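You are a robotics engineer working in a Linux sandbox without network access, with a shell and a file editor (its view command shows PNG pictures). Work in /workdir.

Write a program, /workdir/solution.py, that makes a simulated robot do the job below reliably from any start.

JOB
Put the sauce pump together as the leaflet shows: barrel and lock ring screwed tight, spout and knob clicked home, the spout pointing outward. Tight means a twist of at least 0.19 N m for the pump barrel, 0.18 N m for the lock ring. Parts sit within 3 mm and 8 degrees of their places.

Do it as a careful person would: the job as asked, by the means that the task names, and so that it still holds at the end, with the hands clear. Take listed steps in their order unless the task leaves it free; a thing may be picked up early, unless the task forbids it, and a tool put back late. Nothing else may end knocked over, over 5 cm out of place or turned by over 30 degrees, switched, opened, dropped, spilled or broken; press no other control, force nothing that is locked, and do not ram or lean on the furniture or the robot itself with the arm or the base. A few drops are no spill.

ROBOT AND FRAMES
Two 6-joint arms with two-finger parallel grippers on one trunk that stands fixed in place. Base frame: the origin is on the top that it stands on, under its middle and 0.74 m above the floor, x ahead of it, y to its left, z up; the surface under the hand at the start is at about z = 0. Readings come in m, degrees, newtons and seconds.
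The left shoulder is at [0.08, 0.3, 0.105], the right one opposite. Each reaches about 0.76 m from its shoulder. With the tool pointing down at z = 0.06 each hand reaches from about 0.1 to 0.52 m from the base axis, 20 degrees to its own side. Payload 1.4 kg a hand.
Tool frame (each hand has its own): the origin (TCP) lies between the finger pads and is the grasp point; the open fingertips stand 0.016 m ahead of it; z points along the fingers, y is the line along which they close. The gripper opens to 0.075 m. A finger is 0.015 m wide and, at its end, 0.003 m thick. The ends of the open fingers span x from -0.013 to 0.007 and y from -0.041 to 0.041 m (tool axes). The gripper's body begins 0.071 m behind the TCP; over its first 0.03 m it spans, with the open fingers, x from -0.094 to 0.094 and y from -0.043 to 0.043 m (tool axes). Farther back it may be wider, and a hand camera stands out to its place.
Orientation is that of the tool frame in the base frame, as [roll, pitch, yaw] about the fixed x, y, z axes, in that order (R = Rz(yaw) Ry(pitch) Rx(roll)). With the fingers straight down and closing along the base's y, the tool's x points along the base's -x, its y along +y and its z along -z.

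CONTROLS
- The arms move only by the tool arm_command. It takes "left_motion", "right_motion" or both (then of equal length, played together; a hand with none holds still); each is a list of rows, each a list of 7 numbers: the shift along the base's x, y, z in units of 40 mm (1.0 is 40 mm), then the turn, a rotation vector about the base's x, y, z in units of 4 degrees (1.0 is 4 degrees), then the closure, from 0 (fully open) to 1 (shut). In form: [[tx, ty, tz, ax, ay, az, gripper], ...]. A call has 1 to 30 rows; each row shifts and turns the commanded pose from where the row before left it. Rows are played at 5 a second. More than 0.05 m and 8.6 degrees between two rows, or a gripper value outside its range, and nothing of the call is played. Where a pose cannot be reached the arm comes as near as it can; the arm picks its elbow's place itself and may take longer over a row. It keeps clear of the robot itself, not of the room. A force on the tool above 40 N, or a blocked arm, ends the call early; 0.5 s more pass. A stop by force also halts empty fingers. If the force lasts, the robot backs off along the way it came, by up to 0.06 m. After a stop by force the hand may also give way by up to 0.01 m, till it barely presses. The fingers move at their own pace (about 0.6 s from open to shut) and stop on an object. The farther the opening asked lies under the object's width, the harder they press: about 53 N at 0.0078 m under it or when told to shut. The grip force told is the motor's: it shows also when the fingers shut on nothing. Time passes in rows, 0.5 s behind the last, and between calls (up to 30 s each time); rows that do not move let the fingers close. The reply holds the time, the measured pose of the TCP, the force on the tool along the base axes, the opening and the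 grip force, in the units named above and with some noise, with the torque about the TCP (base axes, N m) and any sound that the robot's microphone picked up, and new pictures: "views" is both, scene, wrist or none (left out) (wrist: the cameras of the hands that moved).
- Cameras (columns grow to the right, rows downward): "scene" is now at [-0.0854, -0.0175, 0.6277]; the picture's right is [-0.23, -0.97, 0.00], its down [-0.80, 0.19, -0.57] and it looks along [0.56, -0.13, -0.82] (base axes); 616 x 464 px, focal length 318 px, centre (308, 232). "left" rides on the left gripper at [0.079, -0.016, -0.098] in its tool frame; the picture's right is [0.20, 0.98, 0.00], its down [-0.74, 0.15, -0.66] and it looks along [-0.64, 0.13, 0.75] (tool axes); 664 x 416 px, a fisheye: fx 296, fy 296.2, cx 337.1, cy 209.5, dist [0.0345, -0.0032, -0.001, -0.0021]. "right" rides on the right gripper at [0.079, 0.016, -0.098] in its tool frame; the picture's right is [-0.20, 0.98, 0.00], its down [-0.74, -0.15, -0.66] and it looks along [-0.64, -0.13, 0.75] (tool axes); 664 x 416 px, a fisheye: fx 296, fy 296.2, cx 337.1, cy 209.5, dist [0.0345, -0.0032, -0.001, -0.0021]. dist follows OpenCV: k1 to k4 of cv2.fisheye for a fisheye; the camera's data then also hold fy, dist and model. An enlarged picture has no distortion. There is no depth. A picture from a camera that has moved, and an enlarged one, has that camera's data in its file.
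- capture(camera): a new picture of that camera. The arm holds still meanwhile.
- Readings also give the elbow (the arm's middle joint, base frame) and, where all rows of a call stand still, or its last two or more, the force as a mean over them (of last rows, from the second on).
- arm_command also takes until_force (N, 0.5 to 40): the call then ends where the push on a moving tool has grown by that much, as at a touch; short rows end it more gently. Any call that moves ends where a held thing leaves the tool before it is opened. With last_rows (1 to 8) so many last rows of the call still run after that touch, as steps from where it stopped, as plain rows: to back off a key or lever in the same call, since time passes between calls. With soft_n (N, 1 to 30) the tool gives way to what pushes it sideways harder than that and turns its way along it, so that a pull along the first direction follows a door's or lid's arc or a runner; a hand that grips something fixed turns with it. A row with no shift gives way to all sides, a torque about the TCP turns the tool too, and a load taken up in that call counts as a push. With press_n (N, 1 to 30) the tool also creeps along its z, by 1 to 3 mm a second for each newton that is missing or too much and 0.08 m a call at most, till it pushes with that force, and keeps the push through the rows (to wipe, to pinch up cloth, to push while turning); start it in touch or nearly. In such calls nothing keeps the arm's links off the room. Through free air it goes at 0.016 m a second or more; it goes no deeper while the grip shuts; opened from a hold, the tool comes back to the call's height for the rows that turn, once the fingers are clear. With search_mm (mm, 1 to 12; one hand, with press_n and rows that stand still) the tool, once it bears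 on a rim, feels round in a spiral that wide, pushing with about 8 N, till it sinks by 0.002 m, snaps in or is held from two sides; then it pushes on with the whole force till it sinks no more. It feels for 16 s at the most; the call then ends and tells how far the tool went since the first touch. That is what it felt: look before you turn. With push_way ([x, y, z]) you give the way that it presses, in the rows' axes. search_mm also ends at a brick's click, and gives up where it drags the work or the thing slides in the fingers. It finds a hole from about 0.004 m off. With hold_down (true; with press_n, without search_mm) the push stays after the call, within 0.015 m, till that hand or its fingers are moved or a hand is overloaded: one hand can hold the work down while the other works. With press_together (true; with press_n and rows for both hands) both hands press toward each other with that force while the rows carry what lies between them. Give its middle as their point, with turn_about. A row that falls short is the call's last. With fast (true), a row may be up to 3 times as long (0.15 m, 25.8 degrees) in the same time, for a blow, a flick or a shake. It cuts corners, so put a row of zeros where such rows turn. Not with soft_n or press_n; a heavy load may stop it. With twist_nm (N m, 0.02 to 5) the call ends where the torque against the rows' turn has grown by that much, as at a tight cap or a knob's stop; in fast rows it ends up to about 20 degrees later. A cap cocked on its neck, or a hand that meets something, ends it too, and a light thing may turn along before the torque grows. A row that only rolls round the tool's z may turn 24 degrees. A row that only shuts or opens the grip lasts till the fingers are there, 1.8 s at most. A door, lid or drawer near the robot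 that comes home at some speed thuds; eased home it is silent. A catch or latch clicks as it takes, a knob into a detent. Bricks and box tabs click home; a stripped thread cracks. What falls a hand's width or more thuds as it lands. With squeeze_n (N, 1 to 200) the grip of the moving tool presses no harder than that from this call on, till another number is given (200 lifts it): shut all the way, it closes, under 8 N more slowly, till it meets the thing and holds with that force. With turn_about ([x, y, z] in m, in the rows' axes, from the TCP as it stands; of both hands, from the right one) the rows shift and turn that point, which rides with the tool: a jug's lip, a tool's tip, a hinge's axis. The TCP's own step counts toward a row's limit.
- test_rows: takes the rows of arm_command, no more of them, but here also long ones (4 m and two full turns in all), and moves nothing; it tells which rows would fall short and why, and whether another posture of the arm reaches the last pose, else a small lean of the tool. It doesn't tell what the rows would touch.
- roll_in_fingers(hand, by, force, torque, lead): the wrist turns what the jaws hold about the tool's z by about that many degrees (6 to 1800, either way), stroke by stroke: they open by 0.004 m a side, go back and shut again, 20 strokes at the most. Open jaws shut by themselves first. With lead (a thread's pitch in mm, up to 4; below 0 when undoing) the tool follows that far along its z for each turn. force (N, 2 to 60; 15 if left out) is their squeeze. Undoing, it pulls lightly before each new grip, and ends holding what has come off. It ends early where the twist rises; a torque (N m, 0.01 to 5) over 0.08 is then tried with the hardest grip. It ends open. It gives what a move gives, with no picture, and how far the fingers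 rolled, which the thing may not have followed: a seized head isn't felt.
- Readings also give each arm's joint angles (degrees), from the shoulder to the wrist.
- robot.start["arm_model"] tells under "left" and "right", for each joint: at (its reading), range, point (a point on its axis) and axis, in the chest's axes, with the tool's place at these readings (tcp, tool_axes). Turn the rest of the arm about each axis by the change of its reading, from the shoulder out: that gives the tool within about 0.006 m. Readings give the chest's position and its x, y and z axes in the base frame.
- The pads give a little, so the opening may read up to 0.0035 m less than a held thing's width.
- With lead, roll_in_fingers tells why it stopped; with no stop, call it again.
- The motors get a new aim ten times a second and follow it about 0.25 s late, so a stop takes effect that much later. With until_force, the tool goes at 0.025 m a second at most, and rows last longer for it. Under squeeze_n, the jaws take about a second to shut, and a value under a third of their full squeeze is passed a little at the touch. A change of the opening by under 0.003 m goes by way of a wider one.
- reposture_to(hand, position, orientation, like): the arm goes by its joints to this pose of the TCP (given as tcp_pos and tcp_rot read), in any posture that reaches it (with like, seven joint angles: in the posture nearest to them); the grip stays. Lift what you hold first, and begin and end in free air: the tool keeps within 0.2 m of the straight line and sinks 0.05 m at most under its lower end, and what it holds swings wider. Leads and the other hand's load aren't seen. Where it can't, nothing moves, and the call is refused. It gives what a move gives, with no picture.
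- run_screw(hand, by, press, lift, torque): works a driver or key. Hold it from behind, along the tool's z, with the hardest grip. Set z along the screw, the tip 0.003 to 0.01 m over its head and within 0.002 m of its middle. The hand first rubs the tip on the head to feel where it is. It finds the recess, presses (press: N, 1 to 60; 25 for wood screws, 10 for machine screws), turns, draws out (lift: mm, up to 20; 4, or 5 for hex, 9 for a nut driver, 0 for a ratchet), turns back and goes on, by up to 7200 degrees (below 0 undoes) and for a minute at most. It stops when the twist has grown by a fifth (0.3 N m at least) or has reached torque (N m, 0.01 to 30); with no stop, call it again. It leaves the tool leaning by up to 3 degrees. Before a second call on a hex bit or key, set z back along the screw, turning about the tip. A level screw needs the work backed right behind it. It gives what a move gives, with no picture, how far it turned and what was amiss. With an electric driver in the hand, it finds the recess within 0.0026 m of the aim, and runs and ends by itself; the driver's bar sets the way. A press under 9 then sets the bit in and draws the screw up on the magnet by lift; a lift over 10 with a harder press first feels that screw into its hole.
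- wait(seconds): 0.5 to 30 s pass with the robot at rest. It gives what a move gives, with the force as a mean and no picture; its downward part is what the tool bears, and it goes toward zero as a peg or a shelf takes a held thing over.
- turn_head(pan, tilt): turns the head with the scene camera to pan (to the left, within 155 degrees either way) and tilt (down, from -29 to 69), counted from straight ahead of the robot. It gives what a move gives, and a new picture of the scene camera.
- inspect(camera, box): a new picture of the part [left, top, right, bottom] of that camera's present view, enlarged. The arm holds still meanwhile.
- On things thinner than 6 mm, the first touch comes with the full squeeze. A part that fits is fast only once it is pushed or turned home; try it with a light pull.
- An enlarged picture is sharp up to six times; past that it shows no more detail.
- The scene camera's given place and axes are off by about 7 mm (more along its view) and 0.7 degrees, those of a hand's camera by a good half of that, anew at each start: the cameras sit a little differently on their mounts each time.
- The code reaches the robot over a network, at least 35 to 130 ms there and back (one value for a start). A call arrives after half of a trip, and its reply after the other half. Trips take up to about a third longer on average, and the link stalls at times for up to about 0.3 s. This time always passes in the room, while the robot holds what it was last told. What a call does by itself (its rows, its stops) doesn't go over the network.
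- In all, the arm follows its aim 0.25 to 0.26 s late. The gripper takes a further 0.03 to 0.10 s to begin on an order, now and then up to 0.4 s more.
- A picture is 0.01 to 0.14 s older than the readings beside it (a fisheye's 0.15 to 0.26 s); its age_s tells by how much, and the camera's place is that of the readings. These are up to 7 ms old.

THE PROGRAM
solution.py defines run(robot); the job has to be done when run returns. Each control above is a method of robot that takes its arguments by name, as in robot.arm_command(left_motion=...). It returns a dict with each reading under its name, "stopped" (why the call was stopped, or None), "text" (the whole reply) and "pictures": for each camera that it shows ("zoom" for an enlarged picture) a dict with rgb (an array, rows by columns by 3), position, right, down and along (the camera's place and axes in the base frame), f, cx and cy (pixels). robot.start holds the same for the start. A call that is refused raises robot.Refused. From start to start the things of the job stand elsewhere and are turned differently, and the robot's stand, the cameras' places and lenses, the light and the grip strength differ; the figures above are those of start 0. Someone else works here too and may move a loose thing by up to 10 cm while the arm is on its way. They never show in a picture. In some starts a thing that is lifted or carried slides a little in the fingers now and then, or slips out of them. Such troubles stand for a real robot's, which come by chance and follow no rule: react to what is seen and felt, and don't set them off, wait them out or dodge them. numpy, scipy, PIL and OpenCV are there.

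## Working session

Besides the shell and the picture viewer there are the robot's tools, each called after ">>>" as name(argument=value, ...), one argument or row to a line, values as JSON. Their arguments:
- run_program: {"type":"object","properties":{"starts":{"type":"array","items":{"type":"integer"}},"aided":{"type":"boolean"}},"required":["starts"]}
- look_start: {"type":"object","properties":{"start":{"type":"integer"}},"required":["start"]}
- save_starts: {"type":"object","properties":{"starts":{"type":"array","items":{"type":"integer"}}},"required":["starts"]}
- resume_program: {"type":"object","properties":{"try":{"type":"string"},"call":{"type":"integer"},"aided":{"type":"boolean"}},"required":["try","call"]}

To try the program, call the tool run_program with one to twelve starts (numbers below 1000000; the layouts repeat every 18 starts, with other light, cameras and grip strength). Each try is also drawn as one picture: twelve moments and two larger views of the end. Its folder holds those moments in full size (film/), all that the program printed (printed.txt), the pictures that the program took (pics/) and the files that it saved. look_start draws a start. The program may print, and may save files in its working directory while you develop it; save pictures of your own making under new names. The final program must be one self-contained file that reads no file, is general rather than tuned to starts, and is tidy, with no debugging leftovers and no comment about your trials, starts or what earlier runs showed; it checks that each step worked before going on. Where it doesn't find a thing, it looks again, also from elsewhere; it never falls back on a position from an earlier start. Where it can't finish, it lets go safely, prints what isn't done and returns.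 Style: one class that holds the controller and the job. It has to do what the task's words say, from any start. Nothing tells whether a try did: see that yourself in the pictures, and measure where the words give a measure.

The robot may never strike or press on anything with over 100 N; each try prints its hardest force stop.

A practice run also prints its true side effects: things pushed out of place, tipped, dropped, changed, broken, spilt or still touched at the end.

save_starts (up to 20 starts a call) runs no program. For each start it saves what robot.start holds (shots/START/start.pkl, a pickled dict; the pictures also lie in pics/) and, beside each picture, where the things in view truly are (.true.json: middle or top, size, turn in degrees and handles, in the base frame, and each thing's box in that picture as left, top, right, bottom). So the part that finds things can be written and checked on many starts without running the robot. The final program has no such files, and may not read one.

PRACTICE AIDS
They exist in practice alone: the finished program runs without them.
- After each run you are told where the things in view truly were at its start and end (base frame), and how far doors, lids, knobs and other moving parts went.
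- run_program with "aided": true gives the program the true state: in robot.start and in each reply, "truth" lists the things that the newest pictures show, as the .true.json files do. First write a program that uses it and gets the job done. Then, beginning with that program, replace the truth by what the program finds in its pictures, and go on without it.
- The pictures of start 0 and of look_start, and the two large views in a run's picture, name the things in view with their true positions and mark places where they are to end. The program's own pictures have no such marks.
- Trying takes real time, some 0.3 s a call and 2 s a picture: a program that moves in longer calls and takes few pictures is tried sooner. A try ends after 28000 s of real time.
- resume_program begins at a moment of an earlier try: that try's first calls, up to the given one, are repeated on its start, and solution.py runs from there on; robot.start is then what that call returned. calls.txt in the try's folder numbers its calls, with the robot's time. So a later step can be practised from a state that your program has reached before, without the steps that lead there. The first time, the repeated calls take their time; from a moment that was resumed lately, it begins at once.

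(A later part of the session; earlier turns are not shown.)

```bash
cd /workdir && cat src/60_controller*
```

```text
# ---------------------------------------------------------------- the controller and the job

PARKED = {hand: np.array([105 * side, 8, 68, 80, 0, 0]) * DEG for hand, side in SIDE.items()}
SEARCH_ORDER = ("lid", "stand", "spout", "barrel", "foot", "plunger", "gasket", "knob", "ring", "collar", "second collar",
                "spring", "large ball", "small ball")
# Poses for calibrating a hand: reach, swing toward the middle, roll, tilt (degrees) and height.
HIGH_POSES = ((0.17, 0, 35, 25, 0.2), (0.2, 10, 0, 15, 0.17), (0.2, 25, 60, 8, 0.165), (0.3, 25, 70, 15, 0.18),
              (0.33, 20, 100, 25, 0.22), (0.4, 45, 60, 25, 0.19), (0.32, 50, 0, 15, 0.18), (0.27, 65, 0, 30, 0.24),
              (0.36, 65, -95, 25, 0.2), (0.33, 70, -60, 10, 0.17), (0.2, 50, -50, 10, 0.17), (0.13, 45, -20, 15, 0.165))
LOW_POSES = ((0.15, 30, 0, 0, 0.06), (0.2, 0, 70, 10, 0.06), (0.36, 5, 90, 0, 0.06), (0.46, 25, 90, 20, 0.06),
             (0.3, 35, -30, 20, 0.06), (0.45, 55, 20, 15, 0.06), (0.33, 68, 0, 0, 0.06), (0.33, 68, -70, 0, 0.1),
             (0.2, 70, -80, 0, 0.06))
DOWN = [0.0, 0.0, -1.0]
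TRIES = 7


def plain(name, score):
    """Whether this score is proof of the part."""
    return score > {"spring": 0.32, "large ball": 0.4, "small ball": 0.4}.get(name, 0.45)


class Trouble(Exception):
    """A step did not go as planned."""


class PumpAssembler:
    def __init__(self, robot):
        self.robot, self.state, self.sounds = robot, robot.start, ""
        self.arms = {hand: Arm(hand, np.zeros(24), nominal_mount(hand)) for hand in SIDE}
        self.opening = {hand: FULL_OPENING for hand in SIDE}
        self.load = {hand: None for hand in SIDE}
        self.jitter = {}                # how far each hand's mean place lies from the one last read
        self.free_level = {}            # for a hand that has gone down to a part, the height at which it is free again
        self.parts = {}                 # the poses of the parts that no hand holds
        self.fitted = {}                # the poses of the pump's parts in the foot's frame
        self.site = None                # the foot's pose where the pump is built
        self.misfit = None              # a part that is stuck on the pump short of its seat
        self.refuted = {}               # for a part, the spot at which a hand last looked for it in vain
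        self.last_seen = {}             # for a part that is lost, where it was last
        self.setbacks = 0               # how often the present step has failed
        self.scene_camera = self.frame = self.spots = None
        self.surroundings = FIXTURE_POINTS
        self.chance = np.random.default_rng(0)

    # ------------------------------------------------------------ readings and motion

    def call(self, name, **arguments):
        try:
            reply = getattr(self.robot, name)(**arguments)
        except self.robot.Refused as refusal:
            raise Trouble(f"{name} was refused: {refusal}") from refusal
        self.state = reply if "clock" in reply else self.state
        self.sounds += str(reply.get("heard") or "")
        return reply

    def reading(self, hand):
        return pose(Rotation.from_euler("xyz", self.state[hand + "_tcp_rot"], degrees=True).as_matrix(), self.state[hand + "_tcp_pos"])

    def joints(self, hand):
        return joint_angles(hand, self.reading(hand))

    def tool(self, hand):
        return tool_pose(self.arms[hand], self.joints(hand))

    def width(self, hand):
        return self.state[hand + "_width"]

    def play(self, hand, path, rest=0, **options):
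        """Takes the arm through a list of joint angles, one to a row, holds it for rest rows, and tells what stopped it."""
        poses = [shifted(self.reading(hand), self.jitter.pop(hand, 0) if path else 0)]
        for q in path:
            poses += straight(poses[-1], link_frames(hand, q)[-1], 0.04, 8.4 * DEG)
        closure = float(np.clip(1 - self.opening[hand] / FULL_OPENING, 0, 1))
        rows = [[*(B - A)[:3, 3] / 0.04, *rotation_vector(B[:3, :3] @ A[:3, :3].T) / (4 * DEG), closure]
                for A, B in zip(poses, poses[1:])] + [[0.0] * 6 + [closure]] * rest
        for first in range(0, len(rows), 30):
            stopped = self.call("arm_command", **{hand + "_motion": np.array(rows[first:first + 30]).tolist()}, **options)["stopped"]
            if self.load[hand] and self.width(hand) < (GRIPS[self.load[hand].name].width - 7) * MM:
                name = self.load[hand].name
                self.last_seen[name], self.load[hand] = self.held(hand)[:3, 3], None
                raise Trouble(f"the {name} slipped out of the fingers")
            if stopped:
                return stopped
        return None

    def move(self, hand, T, step=0.008, **options):
        """Moves the fingers straight to T, by about step in a row."""
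        poses = straight(shifted(self.tool(hand), self.jitter.get(hand, 0)), T, step, 4 * DEG)
        return self.play(hand, [joints_for(self.arms[hand], goal) for goal in poses], **options)

    def settle(self, hand, T, within=0.3 * MM):
        """Moves straight to T, corrects what the joints' friction leaves and tells whether the hand is there. Each move
        ends a little off by chance, so each further miss is corrected by a smaller share."""
        rounds = stops = 0
        for _ in range(6):
            stopped = self.move(hand, T, 0.005, until_force=15)
            miss, stops = (T - self.tool(hand))[:3, 3], stops + bool(stopped)
            if stops == 2:
                break
            rounds = 1 if stopped or norm(miss) > 2 * MM else rounds + 1
            self.jitter[hand] = miss * (1 - 1 / rounds)
            if rounds == 3 or rounds == 2 and norm(miss) < within:
                break
        return norm(miss) < 3 * MM

    def reach(self, hand, T, within=0.3 * MM):
        if not self.settle(hand, T, within):
            raise Trouble(f"something is in the way of the {hand} hand")

    def obstacles(self, without=()):
        return np.vstack([self.surroundings] + [apply(T, SURFACES[name]) for name, T in self.parts.items() if name not in without])

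    def travel(self, hand, goal):
        """Takes the arm through free air to the goal's joint angles."""
        way = free_way(self.arms[hand], self.joints(hand), goal, self.opening[hand], self.obstacles(), self.load[hand])
        if way is None:
            raise Trouble(f"the {hand} arm finds no free way")
        self.free_level.pop(hand, None)
        stopped = self.play(hand, joint_steps(hand, way, 0.025), rest=1)
        if stopped:
            raise Trouble(f"the {hand} arm was stopped on its way: {stopped}")

    def hover(self, hand, T):
        """Takes one hand through free air to T, from where it may go down, with the other arm out of the way."""
        self.park(OTHER[hand])
        self.travel(hand, joints_for(self.arms[hand], T))
        self.free_level[hand] = T[2, 3]

    def withdraw(self, hand):
        """Rises straight up to where the hand is free."""
        T = self.tool(hand)
        if self.free_level.get(hand, 0) > T[2, 3] + 2 * MM:
            self.move(hand, shifted(T, UP * (self.free_level[hand] - T[2, 3])), rest=1)

    def park(self, hand):
        if np.abs(self.joints(hand) - PARKED[hand]).max() > 3 * DEG:
            self.travel(hand, PARKED[hand])

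    def set_opening(self, hand, opening, **options):
        self.opening[hand] = min(opening, FULL_OPENING)
        self.play(hand, [], rest=1, **options)

    # ------------------------------------------------------------ seeing

    def camera(self, name):
        return self.scene_camera if name == "scene" else self.tool(name) @ self.arms[name].mount

    def picture(self, camera, box=None):
        """A whole or an enlarged picture, with the camera's true pose."""
        if box is None:
            picture = self.call("capture", camera=camera)["pictures"][camera]
        else:
            picture = self.call("inspect", camera=camera, box=[int(round(side)) for side in box])["pictures"]["zoom"]
        picture = dict(picture, rgb=np.asarray(picture["rgb"], np.float32), pose=self.camera(camera))
        if camera != "scene":
            picture["joints"] = self.joints(camera)
        return picture

    def close_up(self, camera, points):
        """An enlarged picture of the place of these points."""
        lens = self.robot.start["pictures"][camera]
        size = np.array(np.shape(lens["rgb"])[1::-1])
        pixels = project(lens, points, self.camera(camera))
        half = np.clip(0.55 * np.ptp(pixels, axis=0) + 8, size / 12, size / 2)
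        middle = np.clip((pixels.max(0) + pixels.min(0)) / 2, half, size - half)
        return self.picture(camera, (*(middle - half), *(middle + half)))

    def tiles(self):
        """A whole scene picture, and enlarged ones that cover the bench."""
        whole = self.picture("scene")
        centre, size = np.array([whole["cx"], whole["cy"]]), np.array(whole["rgb"].shape[1::-1])
        half = size * whole["f"] / 2400
        middles = [np.clip(centre + whole["f"] * np.array([u, v]), half, size - half)
                   for v in (-0.31, 0.03, 0.37) for u in (-0.69, -0.23, 0.23, 0.69)]
        return whole, [self.picture("scene", (*(middle - half), *(middle + half))) for middle in middles]

    def solids(self, without=()):
        return [(SHAPES[name], T) for name, T in self.parts.items() if name not in without]

    def hiding(self, without):
        """Tells how far points lie from all that may hide the named parts."""
        hands = [(inverse(self.tool(hand)), self.width(hand)) for hand in SIDE]
        solids = self.solids(without) + [(SHAPES[load.name], self.held(hand))
                                         for hand, load in self.load.items() if load and load.name not in without]

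        def hidden(points):
            fingers = [finger_distance(apply(back, points), width) - MM for back, width in hands]
            return np.minimum.reduce(fingers + [distance_to(solids, points)])

        return hidden

    def fit(self, picture, name, T, spread, pivot=None):
        """The pose of a part near T and its score."""
        return locate(picture, SHAPES[name], T, T if pivot is None else pivot, spread, self.hiding([name]))

    def fit_widely(self, picture, name, T, spread, pivot=None):
        """As fit, but takes a pose several times as far off if that is clearly better."""
        near, far = (self.fit(picture, name, T, times * np.array(spread), pivot) for times in (1, 3.5))
        return far if far[1] > near[1] + 0.05 else near

    def measure(self, hand, name, T):
        """The pose of a part that should rest at T, from a hand's picture; None if it is not there."""
        picture = self.close_up(hand, apply(T, SURFACES[name]))
        T, score = self.fit_widely(picture, name, T, resting_spread(SHAPES[name], T, 1.5 * MM, 1.5 * DEG), footing(T))
        return T if plain(name, score + 0.08) else None

    def pump_points(self):
        return np.vstack([apply(self.parts[name], SURFACES[name]) for name in self.fitted])

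    def place_pump(self, T):
        self.parts.update({name: T @ seat for name, seat in self.fitted.items()})

    def fit_pump(self, picture, focus, spread):
        """Sees where the pump, as far as it is built, stands; focus is the point that matters most."""
        solids = [(SHAPES[name], seat) for name, seat in self.fitted.items() if name not in INNER_PARTS]
        T, score = locate(picture, solids, self.site, pose(p=focus), spread, self.hiding(self.fitted))
        for turn in (0, -15, 15) if score < 0.55 else ():
            wide = locate(picture, solids, self.site @ standing(0, 0, 0, turn * DEG), pose(p=focus), (5 * MM, 5 * MM, 0, 0, 0, 6 * DEG),
                          self.hiding(self.fitted))
            T, score = wide if wide[1] > score + 0.05 else (T, score)
        if score < 0.42:
            raise Trouble("the pump is not where it was")
        if "lid" in self.fitted and "spout" not in self.fitted and gap(self.site, T)[1] > DEG:
            T = self.foot_under_lid(picture, T)
        self.place_pump(T)
        self.site = self.site if gap(self.site, T)[0] < 2 * MM and gap(self.site, T)[1] < DEG else standing(*T[:2, 3], 0, heading(T))

    def foot_under_lid(self, picture, T):
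        """The foot's pose if the pump seems to have turned to T; until the spout is in, the lid may turn alone."""
        self.place_pump(T)
        unturned = T @ standing(0, 0, 0, heading(self.site) - heading(T))
        foot, score = self.fit_widely(picture, "foot", unturned, (0, 0, 0, 0, 0, 3 * DEG))
        foot = foot if plain("foot", score) else unturned
        self.fitted["lid"] = inverse(foot) @ self.parts["lid"]
        return foot

    def find_pump(self, picture):
        """Looks all over a scene picture for the pump."""
        marker = next(name for name in ("ring", "lid", "barrel", "foot") if name in self.fitted)
        spots = self.spots[~self.behind_arms(self.spots)] + UP * self.fitted[marker][2, 3]
        T = find_resting(picture, SHAPES[marker], spots, self.solids(self.fitted))[0]
        solids = [(SHAPES[name], seat) for name, seat in self.fitted.items() if name not in INNER_PARTS]
        sites = [self.site] + [standing(*T[:2, 3], 0, yaw * DEG) for yaw in range(0, 360, 20) if T is not None]
        fits = [locate(picture, solids, site, site, (2 * MM, 2 * MM, 0, 0, 0, 6 * DEG), self.hiding(self.fitted)) for site in sites]
        self.site = max(fits, key=lambda fit: fit[1])[0]
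        self.place_pump(self.site)

    def see_pump(self):
        """Measures the pump with the scene camera, and gives the picture."""
        for hand in SIDE:
            self.park(hand)
        picture = self.close_up("scene", self.pump_points())
        self.fit_pump(picture, self.site[:3, 3], (3 * MM, 3 * MM, 0, 0, 0, 3 * DEG))
        self.site = self.parts["foot"]
        for name in (name for name in PLAY if name in self.fitted):
            seat = in_line(name, SEATS[name].home) @ standing(0, 0, 0, heading(self.fitted[name]))
            T, score = self.fit(picture, name, self.site @ seat, PLAY[name])
            if plain(name, score):
                self.parts[name], self.fitted[name] = T, inverse(self.site) @ T
        return picture

    # ------------------------------------------------------------ calibrating and finding

    def survey(self):
        """Swings the arms aside, calibrates the scene camera and finds the parts."""
        for hand in SIDE:
            if self.tool(hand)[2, 3] < 0.18 and abs(self.joints(hand)[0]) < 45 * DEG:
                self.move(hand, pose(tool_axes(0, 20 * DEG), self.tool(hand)[:3, 3] + (-0.03, 0, 0.09)), 0.025)
            self.park(hand)
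        for pan, tilt in ((0, 60), (4, 63), (-4, 58)):
            view = self.call("turn_head", pan=pan, tilt=tilt)["pictures"]["scene"]
            axes = Rotation.from_matrix(np.array([view["right"], view["down"], view["along"]]).T)
            self.scene_camera = pose(axes.as_matrix(), view["position"])
            whole, tiles = self.tiles()
            calibration = calibrate_scene(whole, tiles)
            if calibration is not None:
                break
        else:
            raise Trouble("the tape frame and the arms' base plates are not seen")
        self.scene_camera, self.frame = calibration
        whole["pose"] = self.scene_camera
        walls = leaflet_walls(whole, self.frame)
        self.spots = bench_spots(self.frame, walls)
        self.surroundings = np.vstack([FIXTURE_POINTS, walls, next_kit(self.frame)])
        self.take_stock(mosaic(whole, tiles))

    def behind_arms(self, points):
        """Which points the arms hide from the scene camera."""
        bones = [apply(self.tool(hand), HAND_CORNERS * 0.8) for hand in SIDE]
        for hand in SIDE:
            joints = [frame[:3, 3] for frame in link_frames(hand, self.joints(hand))]
            bones += [np.linspace(a, b, 12) for a, b in zip(joints, joints[1:])]
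        return shaded(self.scene_camera[:3, 3], points, np.vstack(bones), 0.045)

    def unseen(self, points, without=()):
        """Which points on the bench the scene camera cannot see."""
        return self.behind_arms(points) | shaded(self.scene_camera[:3, 3], points, self.obstacles(without), 0.008)

    def find_spout(self, picture):
        """The best pose for the spout in its stand, and its score."""
        stand, spread = self.parts["stand"], (0.7 * MM, 0.7 * MM, 0.3 * MM, 0.01, 0.01, 0.1)
        return max((self.fit(picture, "spout", T @ SPOUT_IN_STAND, spread) for T in (stand, best_turn(picture, SHAPES["spout"], stand))),
                   key=lambda fit: fit[1])

    def find(self, picture, name, spots):
        """Looks for a loose part at these spots of a picture, and tells whether it is there. One that has been lost
        may have fallen over."""
        solids, T, score = self.solids([name, "spout"] if name == "stand" else [name]), None, 0.0
        if name != "spout":
            T, score = find_resting(picture, SHAPES[name], spots, solids)
        elif "stand" in self.parts:
            T, score = self.find_spout(picture)
        if name in FALLS and name in self.last_seen and not plain(name, score - 0.1):
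            near = spots[np.argsort(norm(spots - self.last_seen[name]))[:15000]]
            T, score = max((T, score), find_resting(picture, SHAPES[name], near, solids, fallen_poses(name)), key=lambda fit: fit[1])
        if plain(name, score):
            self.parts[name] = T
        return plain(name, score)

    def lose(self, name):
        self.last_seen[name] = self.parts.pop(name)[:3, 3]
        self.fitted.pop(name, None)

    def take_stock(self, picture):
        """Finds the loose parts in a scene picture. One that is not found is forgotten unless its place is hidden."""
        seen = self.spots[~self.behind_arms(self.spots)]
        for name in (name for name in SEARCH_ORDER if name not in self.fitted and name != self.misfit):
            spots = seen[norm(seen - self.refuted.get(name, UP)) > 0.01]
            if not self.find(picture, name, spots) and name in self.parts and not self.unseen(self.parts[name][:3, 3], [name]):
                self.lose(name)

    def look_at(self, spot, radius, aim):
        """A hand's picture of all within a radius of a spot, taken with the spot at aim in the tool frame;
        None if no arm gets there."""
        obstacles, hands = self.obstacles(), sorted(SIDE, key=lambda hand: norm(spot - self.tool(hand)[:3, 3]))
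        for tilt, hand, swing in product((0, 10, 20, 30, 45), hands, self.chance.permutation((-80, -40, 0, 40, 80))):
            R = tool_axes(np.arctan2(*(spot - shoulder(hand))[1::-1]) + swing * DEG, tilt * DEG)
            T = pose(R, spot - R @ (aim * np.array([1, SIDE[hand], 1])))
            q = joints_for(self.arms[hand], T)
            if joint_room(self.arms[hand], q) > 0 and travel_clearance(self.arms[hand], q, FULL_OPENING, obstacles, None) > 0.02:
                self.set_opening(hand, FULL_OPENING)
                self.hover(hand, T)
                self.play(hand, [], rest=2)
                return self.close_up(hand, spot + rim(block(radius / MM, 0, 0), 0, 0.02)[0])
        return None

    def search(self, name):
        """Looks for a part with the hand cameras, first near its last place and where the scene camera cannot see."""
        spots = self.spots[::23]
        near = np.exp(-(norm(spots - self.last_seen.get(name, UP) * (1, 1, 0)) / 0.08) ** 2) * (name in self.last_seen)
        promise = (0.05 + self.unseen(spots) + 0.5 * near) * (np.exp(-(norm(spots[:, :2] - self.frame[:2]) / 0.3) ** 2) + 3 * near)
        promise *= floor_distance(self.solids(), spots) > 0
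        views = norm(spots[::13, None] - spots) < 0.065
        for _ in range(25):
            best = np.argmax(views @ promise)
            picture = self.look_at(spots[::13][best], 0.08, (0, 0, 0.16))
            if picture and self.find(picture, name, self.spots[norm(self.spots - spots[::13][best]) < 0.08]):
                return
            promise[views[best]] *= 0.02 + 0.5 * shaded(picture["pose"][:3, 3], spots[views[best]], self.obstacles(), 0.008) if picture else 0
        raise Trouble(f"the {name} is nowhere to be seen")

    def pictures_from(self, hand, poses):
        """Hand pictures from these calibration poses, each raised as far as the parts under it need."""
        pictures, side, obstacles = [], SIDE[hand], self.obstacles()
        for reach, swing, roll, tilt, height in poses:
            R = tool_axes(-side * swing * DEG, tilt * DEG) @ rot_z(side * roll * DEG)
            T = pose(R, shoulder(hand) * (1, 1, 0) + rot_z(-side * swing * DEG) @ (reach, 0, height))
            for q in (joint_angles(hand, shifted(T, UP * rise)) for rise in (0, 0.02, 0.04, 0.06)):
                if joint_room(self.arms[hand], q) > 0 and travel_clearance(self.arms[hand], q, FULL_OPENING, obstacles, None) > 0.025:
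                    self.travel(hand, q)
                    pictures.append(self.picture(hand))
                    break
        return pictures

    def calibrate(self, hand):
        """Finds the arm's errors and its camera's mount from pictures of the tape frame."""
        self.set_opening(hand, FULL_OPENING)
        pictures = self.pictures_from(hand, HIGH_POSES)
        errors = calibrate_arm(hand, pictures, self.frame)
        if errors is None:
            raise Trouble(f"the {hand} hand's pictures of the tape frame do not agree")
        self.arms[hand] = Arm(hand, errors, calibrate_mount(hand, errors, pictures))
        pictures += self.pictures_from(hand, LOW_POSES)
        for _ in range(2):
            errors = fit_arm(hand, [sight_tape(hand, picture, errors, self.frame) for picture in pictures], errors)[0]
        self.arms[hand] = Arm(hand, errors, calibrate_mount(hand, errors, pictures))
        self.park(hand)
```

```bash
cd /workdir && cat src/70_handling* src/80_fitting*
```

```text
    # ------------------------------------------------------------ taking and placing

    def approaches(self, name, T, lift, obstacles=None, holds=None):
        """The best approach to a part at T for each way of holding it that has one."""
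        obstacles, places = self.obstacles([name]) if obstacles is None else obstacles, turned_copies(name, T)
        ways = {Way(hand, *key): best_approach(self.arms[hand], name, places, held, lift, obstacles)
                for hand, (key, held) in product(SIDE, (holds or grasps(name, T)).items())}
        return {way: approach._replace(merit=approach.merit - self.setbacks * self.chance.uniform())
                for way, approach in ways.items() if approach}

    def takes(self, name):
        """The approaches to a loose part, which is looked for if it has not been found."""
        if name not in self.parts:
            self.search(name)
        return self.approaches(name, self.parts[name], seat_lift(name) if name == self.misfit else pick_lift(name))

    def held(self, hand):
        return self.tool(hand) @ self.load[hand].place

    def holding(self, hand, T, tool=None):
        """The tool's pose that puts the held part at T; a round part is turned as this tool pose, or the present one, has it."""
        name, place, _ = self.load[hand]
        if is_round(name):
            T = T @ standing(0, 0, 0, heading(inverse(T) @ (self.tool(hand) if tool is None else tool) @ place))
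        return T @ inverse(place)

    def measure_load(self, hand, picture=None):
        """Sees how the part sits in the fingers, in which it may have slid, and tells whether it shows there.
        A ball finds its seat anyway."""
        name, tool = self.load[hand].name, self.tool(hand)
        if not SHAPES[name].blocks:
            return True
        picture = picture or self.close_up(hand, apply(self.held(hand), SURFACES[name]))
        spread = (MM, 0.2 * MM, MM, 0.3 * DEG, 2 * DEG, 0.3 * DEG)
        T, score = self.fit_widely(picture, name, self.held(hand), spread, tool @ pose(p=(0, 0, 0.008)))
        if score > 0.3:
            self.load[hand] = self.load[hand]._replace(place=inverse(tool) @ T)
        return score > 0.3

    def shut(self, hand, name):
        self.set_opening(hand, 0, squeeze_n=GRIPS[name].force)
        self.play(hand, [], rest=2)
        if not -5 * MM < self.width(hand) - GRIPS[name].width * MM < 3 * MM:
            raise Trouble(f"the fingers missed the {name}")

    def pick(self, hand, name, approach):
        """Looks at a part from above it, takes it and lifts it."""
        grip = GRIPS[name]
        self.set_opening(hand, approach.opening)
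        self.hover(hand, shifted(approach.tool, UP * approach.lift))
        self.play(hand, [], rest=1)
        expected, T = self.parts[name], self.measure(hand, name, self.parts[name])
        if T is None:
            self.lose(name)
            self.refuted[name], self.misfit = expected[:3, 3], None
            raise Trouble(f"the {name} is not where it was")
        self.parts[name] = T
        change = pose(p=(T - expected)[:3, 3]) if is_round(name) and not has_fallen(T) else footing(T) @ inverse(footing(expected))
        approach = approach._replace(place=change @ approach.place, tool=change @ approach.tool)
        self.move(hand, shifted(approach.tool, UP * approach.lift))
        self.reach(hand, approach.tool, 0.8 * MM)
        self.shut(hand, name)
        place = inverse(self.tool(hand)) @ self.parts.pop(name)
        self.load[hand] = Load(name, shifted(place, (0, -apply(place, (grip.xs[0] * MM, 0, grip.low * MM))[1], 0)), approach)
        self.misfit = None
        self.withdraw(hand)
        self.measure_load(hand)

    def hover_load(self, hand, approach):
        self.hover(hand, self.holding(hand, shifted(approach.place, UP * approach.lift), approach.tool))

    def release(self, hand, opening):
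        """Lets go of the held part and withdraws; a hand that leans far backs away from it first."""
        self.parts[self.load[hand].name], self.load[hand] = self.held(hand), None
        self.set_opening(hand, opening)
        if lean(self.tool(hand)) < 142 * DEG:
            self.move(hand, self.tool(hand) @ pose(p=(0, 0, -0.035)), 0.005)
        self.withdraw(hand)

    def set_down(self, hand, approach):
        """Puts the held part on a free place, or the spout in its stand."""
        name, place = self.load[hand].name, approach.place
        self.hover(hand, shifted(approach.tool, UP * approach.lift))
        self.play(hand, [], rest=1)
        guided = self.measure_load(hand) and name == "spout" and not has_fallen(place) and self.setbacks < TRIES - 1
        if not (guided and self.put_in(hand, lambda: self.sight_stand(hand, place), 6)):
            T = approach.tool @ self.load[hand].place
            tool = off_bench(shifted(approach.tool, np.r_[(place - T)[:2, 3], bottom(name, place) - bottom(name, T)]))
            self.settle(hand, shifted(tool, UP * 5 * MM), MM)
            self.move(hand, shifted(tool, -UP * MM), MM, until_force=8, rest=1)
        self.release(hand, approach.opening)
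        self.parts[name] = pose(place[:3, :3] @ rot_z(heading(inverse(place) @ self.parts[name])), place[:3, 3])
        T = self.measure(hand, name, self.parts[name])
        if T is None:
            self.lose(name)
            raise Trouble(f"the {name} does not rest where it was put")
        self.parts[name] = T

    def free_places(self, name, avoid):
        """Standing poses with room round the part, out of the pump's way and in easy reach; the best first."""
        if name == "spout":
            return [self.parts["stand"] @ standing(0, 0, 0, yaw * DEG) @ SPOUT_IN_STAND for yaw in sorted(range(-180, 180, 15), key=abs)]
        others, body = self.obstacles([name]), SURFACES[name][::5]
        low, tall = (cKDTree(others[others[:, 2] > z, :2]) for z in (-1, 0.05))
        best, found = np.array([0.3, 0.12 * np.sign(self.parts[name][1, 3])]), []
        for x, y, yaw in product(np.arange(0.12, 0.46, 0.03), np.arange(-0.36, 0.37, 0.03), range(0, 360, 360 if is_round(name) else 60)):
            T = standing(x, y, 0, yaw * DEG)
            points = apply(T, body)[:, :2]
            room, hand_room = low.query(points)[0].min(), (low if top(name) > 0.05 else tall).query(points)[0].min()
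            if room > 0.02 and norm(points - avoid[:2]).min() > 0.1 and (name == "foot" or not hinders(name, T, self.site)):
                found.append((norm(T[:2, 3] - best) + 5 * max(0.03 - room, 0) + 4 * max(0.06 - hand_room, 0) + 0.05 * self.chance.uniform(), T))
        return [T for _, T in sorted(found, key=lambda entry: entry[0])[:50]]

    def set_aside(self, name, onward=None, avoid=np.ones(3)):
        """Stands a part on a free place away from the spot to avoid; if the approaches to its next place are given,
        on one that suits them."""
        takes = self.unblock(name)
        holds = {key: off_bench(held) for key, held in grasps(name, self.parts[name]).items()}
        for place in self.free_places(name, avoid):
            puts = self.approaches(name, place, pick_lift(name), holds=holds)
            way = best_way(takes, puts)
            if way and (onward is None or best_way(self.approaches(name, place, pick_lift(name)), onward)):
                self.pick(way.hand, name, takes[way])
                return self.set_down(way.hand, puts[way])
        raise Trouble(f"there is no place to which the {name} can be moved")

    def unblock(self, name):
        """The approaches to a loose part, after neighbours that leave no room for the hand have been set aside."""
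        for _ in range(4):
            takes, T = self.takes(name), self.parts[name]
            if takes:
                return takes
            loose = [part for part in self.parts if part not in (name, "stand", "spout", *self.fitted)]
            loose.sort(key=lambda part: norm(apply(self.parts[part], SURFACES[part]) - T[:3, 3] - UP * 0.05).min())
            blockers = next((loose[:count] for count in range(1, 6)
                             if self.approaches(name, T, pick_lift(name), self.obstacles([name, *loose[:count]]))), [])
            neighbour = next((part for part in blockers[::-1] if self.takes(part)), None)
            if neighbour is None:
                break
            self.set_aside(neighbour, avoid=T[:3, 3])
        raise Trouble(f"no hand gets at the {name}")

    def fetch(self, name, target, lift):
        """Takes a part so that it can go to the target, by way of another place if need be; gives the hand and its approach."""
        for _ in range(2):
            takes, puts = self.unblock(name), self.approaches(name, target, lift)
            way = best_way(takes, puts)
            if way:
                self.pick(way.hand, name, takes[way])
                return way.hand, puts[way]
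            if not puts:
                break
            self.set_aside(name, puts)
        raise Trouble(f"no hand can bring the {name} to its place")

    # ------------------------------------------------------------ fitting and screwing

    def at_seat(self, name, height):
        return self.parts["foot"] @ in_line(name, height)

    def route(self, name):
        """The poses through which a part goes to its seat. The first is just before it enters: over the lid's hole,
        the plunger's rod or else the seat itself."""
        seat = SEATS[name]
        entrance, end = self.at_seat(name, seat.entry + 3), self.at_seat(name, seat.let_go)
        if name == "spout":
            entrance[:2, 3] = apply(self.parts["lid"], (seat.x * MM, 0, 0))[:2]
            return [entrance, shifted(entrance, -UP * 8 * MM), shifted(end, UP * 18 * MM), end]
        if seat.entry >= SEATS["ring"].entry:
            entrance[:2, 3] = apply(self.parts["plunger"], UP * top("plunger"))[:2]
        return [entrance, shifted(entrance, -UP * 8 * MM), end] if seat.entry - seat.let_go > 10 else [entrance, end]

    def view_work(self, hand, focus, points):
        """A hand's picture of those of the points that lie round the focus, and of what the hand holds."""
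        self.play(hand, [], rest=2)
        load = [apply(self.held(hand), SURFACES[self.load[hand].name])] if self.load[hand] else []
        picture = self.close_up(hand, np.vstack([points[norm(points - focus) < 0.08], *load]))
        if load and not (self.measure_load(hand, picture) and lean(self.held(hand)) < 20 * DEG):
            raise Trouble(f"the {self.load[hand].name} has turned in the fingers")
        return picture

    def sight_seat(self, hand):
        """The held part's route to its seat, from a picture that shows both."""
        name = self.load[hand].name
        focus = self.route(name)[0][:3, 3]
        self.fit_pump(self.view_work(hand, focus, self.pump_points()), focus, (MM, MM, 0.3 * MM, 0.1 * DEG, 0.1 * DEG, 0.3 * DEG))
        return self.route(name)

    def sight_stand(self, hand, place):
        """The held spout's route into its stand, where it is to be turned like place, from a picture that shows both."""
        stand = self.parts["stand"]
        picture = self.view_work(hand, stand[:3, 3], apply(stand, SURFACES["stand"]))
        stand, score = self.fit_widely(picture, "stand", stand, (MM, MM, 0.3 * MM, 0, 0, DEG))
        self.parts["stand"] = stand if plain("stand", score) else self.parts["stand"]
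        return [pose(place[:3, :3], self.parts["stand"][:3, 3] + UP * height * MM) for height in (36, 28, 4)]

    def align(self, hand, sight):
        """Takes the held part to the start of the route that sight gives, and gives the route."""
        for _ in range(5):
            route = sight()
            goal = self.holding(hand, route[0])
            shift, turn = gap(self.tool(hand), goal)
            self.reach(hand, goal)
            if shift < 2 * MM and turn < 2 * DEG:
                return route
        raise Trouble(f"the {self.load[hand].name} cannot be lined up")

    def lower(self, hand, route, force, feel):
        """Lowers the held part along a route, pushing with force unless that is 0, and tells whether it has arrived.
        Where it sticks, it may feel for the way in."""
        beyond, slack = 2 * MM * bool(force), (4 if self.load[hand].name in SNAPPED_PARTS else 2) * MM
        for T in route[1:]:
            if (self.held(hand) - T)[2, 3] > -beyond:
                self.move(hand, self.holding(hand, shifted(T, -UP * beyond)), 1.5 * MM, until_force=max(force, 6), rest=2)
            if feel and (self.held(hand) - T)[2, 3] > slack:
                self.play(hand, [], rest=2, press_n=5, search_mm=3, push_way=DOWN)
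                left = max((self.held(hand) - T)[2, 3] + beyond, 0)
                self.move(hand, shifted(self.tool(hand), -UP * left), 1.5 * MM, until_force=max(force, 6), rest=2)
            miss = (self.held(hand) - T)[:3, 3]
            if miss[2] > slack or norm(miss[:2]) > 4 * MM:
                return "snap" in self.sounds
        return True

    def put_in(self, hand, sight, force):
        """Lines the held part up and lowers it, again and feeling its way if it sticks; tells whether it went in."""
        for attempt in range(5):
            route, self.sounds = self.align(hand, sight), ""
            if self.lower(hand, route, force, feel=attempt > 0):
                return True
            self.move(hand, shifted(self.tool(hand), UP * (route[0] - self.held(hand))[2, 3]), 0.003)
        return False

    def note_fitted(self, name):
        """Notes a part as sitting where it comes to rest when it is put in; the spout sets the lid straight."""
        for part in (name, "lid") if name == "spout" else (name,):
            self.fitted[part] = in_line(part, SEATS[part].let_go if part in SCREWED_PARTS else SEATS[part].home)
        self.place_pump(self.parts["foot"])

    def insert(self, name):
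        """Takes a part and puts it on its seat."""
        hand, put = self.fetch(name, self.at_seat(name, SEATS[name].let_go), seat_lift(name))
        self.hover_load(hand, put)
        if not self.put_in(hand, lambda: self.sight_seat(hand), SEATS[name].force):
            raise Trouble(f"the {name} does not go in")
        for push in (18, 28):
            if name in SNAPPED_PARTS and "snap" not in self.sounds:
                self.play(hand, [], rest=10, press_n=push, push_way=DOWN)
        self.release(hand, put.opening)
        self.note_fitted(name)

    def turn(self, hand, axis, angle, step, **options):
        """Turns the hand about the upright line through axis; tells how far it turned."""
        start, count, about = self.tool(hand), int(abs(angle) / step) + 1, standing(*axis[:2])
        self.play(hand, [joints_for(self.arms[hand], about @ standing(0, 0, 0, angle * share) @ inverse(about) @ start)
                         for share in np.arange(1, count + 1) / count], rest=2, **options)
        return wrapped(heading(self.tool(hand)) - heading(start) - angle / 2) + angle / 2

    def sweep(self, hand, name, tilt):
        """The longest range of turns through which the hand can screw the part: its start and its length in degrees."""
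        arm, obstacles, opening = self.arms[hand], self.obstacles([name]), GRIPS[name].width * MM + SCREW_SPARE
        free = []
        for turn in range(0, 360, 10):
            tool = standing(*self.parts[name][:3, 3]) @ grasp(name, turn, tilt)
            q, high = joints_for(arm, tool), obstacles[obstacles[:, 2] > tool[2, 3] - 0.018]
            free.append(joint_room(arm, q) > 4 * DEG and abs(q[5]) < 100 * DEG and hand_clearance(hand, tool, opening, high) > 6 * MM
                        and joint_room(arm, joints_for(arm, shifted(tool, UP * pick_lift(name)))) > 0 and arm_clearance(hand, q, obstacles) > 0.012)
        lengths = [next((k for k in range(19) if not free[(first - k) % 36]), 19) - 1 for first in range(36)]
        first = int(np.argmax(lengths))
        return first * 10, lengths[first] * 10

    def regrip(self, hand, name, turn, tilt):
        """Sees from above where the pump stands and how far a part is screwed down, and shuts the fingers on it."""
        def grip():
            return standing(*self.parts[name][:3, 3]) @ grasp(name, turn, tilt)

        focus = self.parts[name][:3, 3]
        self.set_opening(hand, GRIPS[name].width * MM + SCREW_SPARE)
        self.hover(hand, shifted(grip(), UP * pick_lift(name)))
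        picture = self.view_work(hand, focus, self.pump_points())
        self.fit_pump(picture, focus, (2 * MM, 2 * MM, 0.3 * MM, 0.1 * DEG, 0.1 * DEG, 2 * DEG))
        self.parts[name] = self.fit(picture, name, self.parts[name], (0.3 * MM, 0.3 * MM, 1.5 * MM, 0, 0, 0))[0]
        self.fitted[name] = in_line(name, (self.parts[name] - self.parts["foot"])[2, 3] / MM)
        self.move(hand, shifted(grip(), UP * pick_lift(name)))
        self.reach(hand, grip(), 0.8 * MM)
        self.shut(hand, name)

    def stroke(self, name, snug):
        """Turns a part clockwise, bearing down so that the pump does not turn on the bench: far and quickly, or, once it
        is snug, slowly and harder. Tells whether the twist stopped it."""
        ways = [(hand, tilt, *self.sweep(hand, name, tilt)) for hand in SIDE for tilt in (0, 5, 10, 15)]
        ways = [way for way in ways if way[3] >= 50]
        if not ways:
            raise Trouble(f"no hand has room to turn the {name}")
        hand, tilt, first, length = max(ways, key=lambda way: way[3] - 4 * way[1] + 30 * (way[0] in self.free_level)
                                        + 30 * self.setbacks * self.chance.uniform())
        span, step, push, twist = (45, 2, 22, 0.35) if snug else (length, 7, 12, 0.15)
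        self.regrip(hand, name, first - (length - span) / 2, tilt)
        axis = self.parts[name][:3, 3]
        self.play(hand, [], rest=4, press_n=push, push_way=DOWN)
        turned = self.turn(hand, axis, -span * DEG, step * DEG, press_n=push, push_way=DOWN, twist_nm=twist)
        stuck = bool(self.state["stopped"])
        self.fitted[name] = shifted(self.fitted[name], UP * PITCH * turned / (2 * np.pi))
        self.place_pump(self.parts["foot"])
        self.set_opening(hand, GRIPS[name].width * MM + SCREW_SPARE)
        self.withdraw(hand)
        self.turn(hand, axis, -turned, 8 * DEG)
        return stuck

    def screw(self, name):
        """Screws a part that rests on its thread down tight."""
        snug = False
        for _ in range(30):
            snug, was_snug = self.stroke(name, snug), snug
            if snug and was_snug and self.fitted[name][2, 3] < (SEATS[name].home + 2) * MM:
                self.fitted[name] = in_line(name, SEATS[name].home)
                return
        raise Trouble(f"the {name} does not come tight")
```

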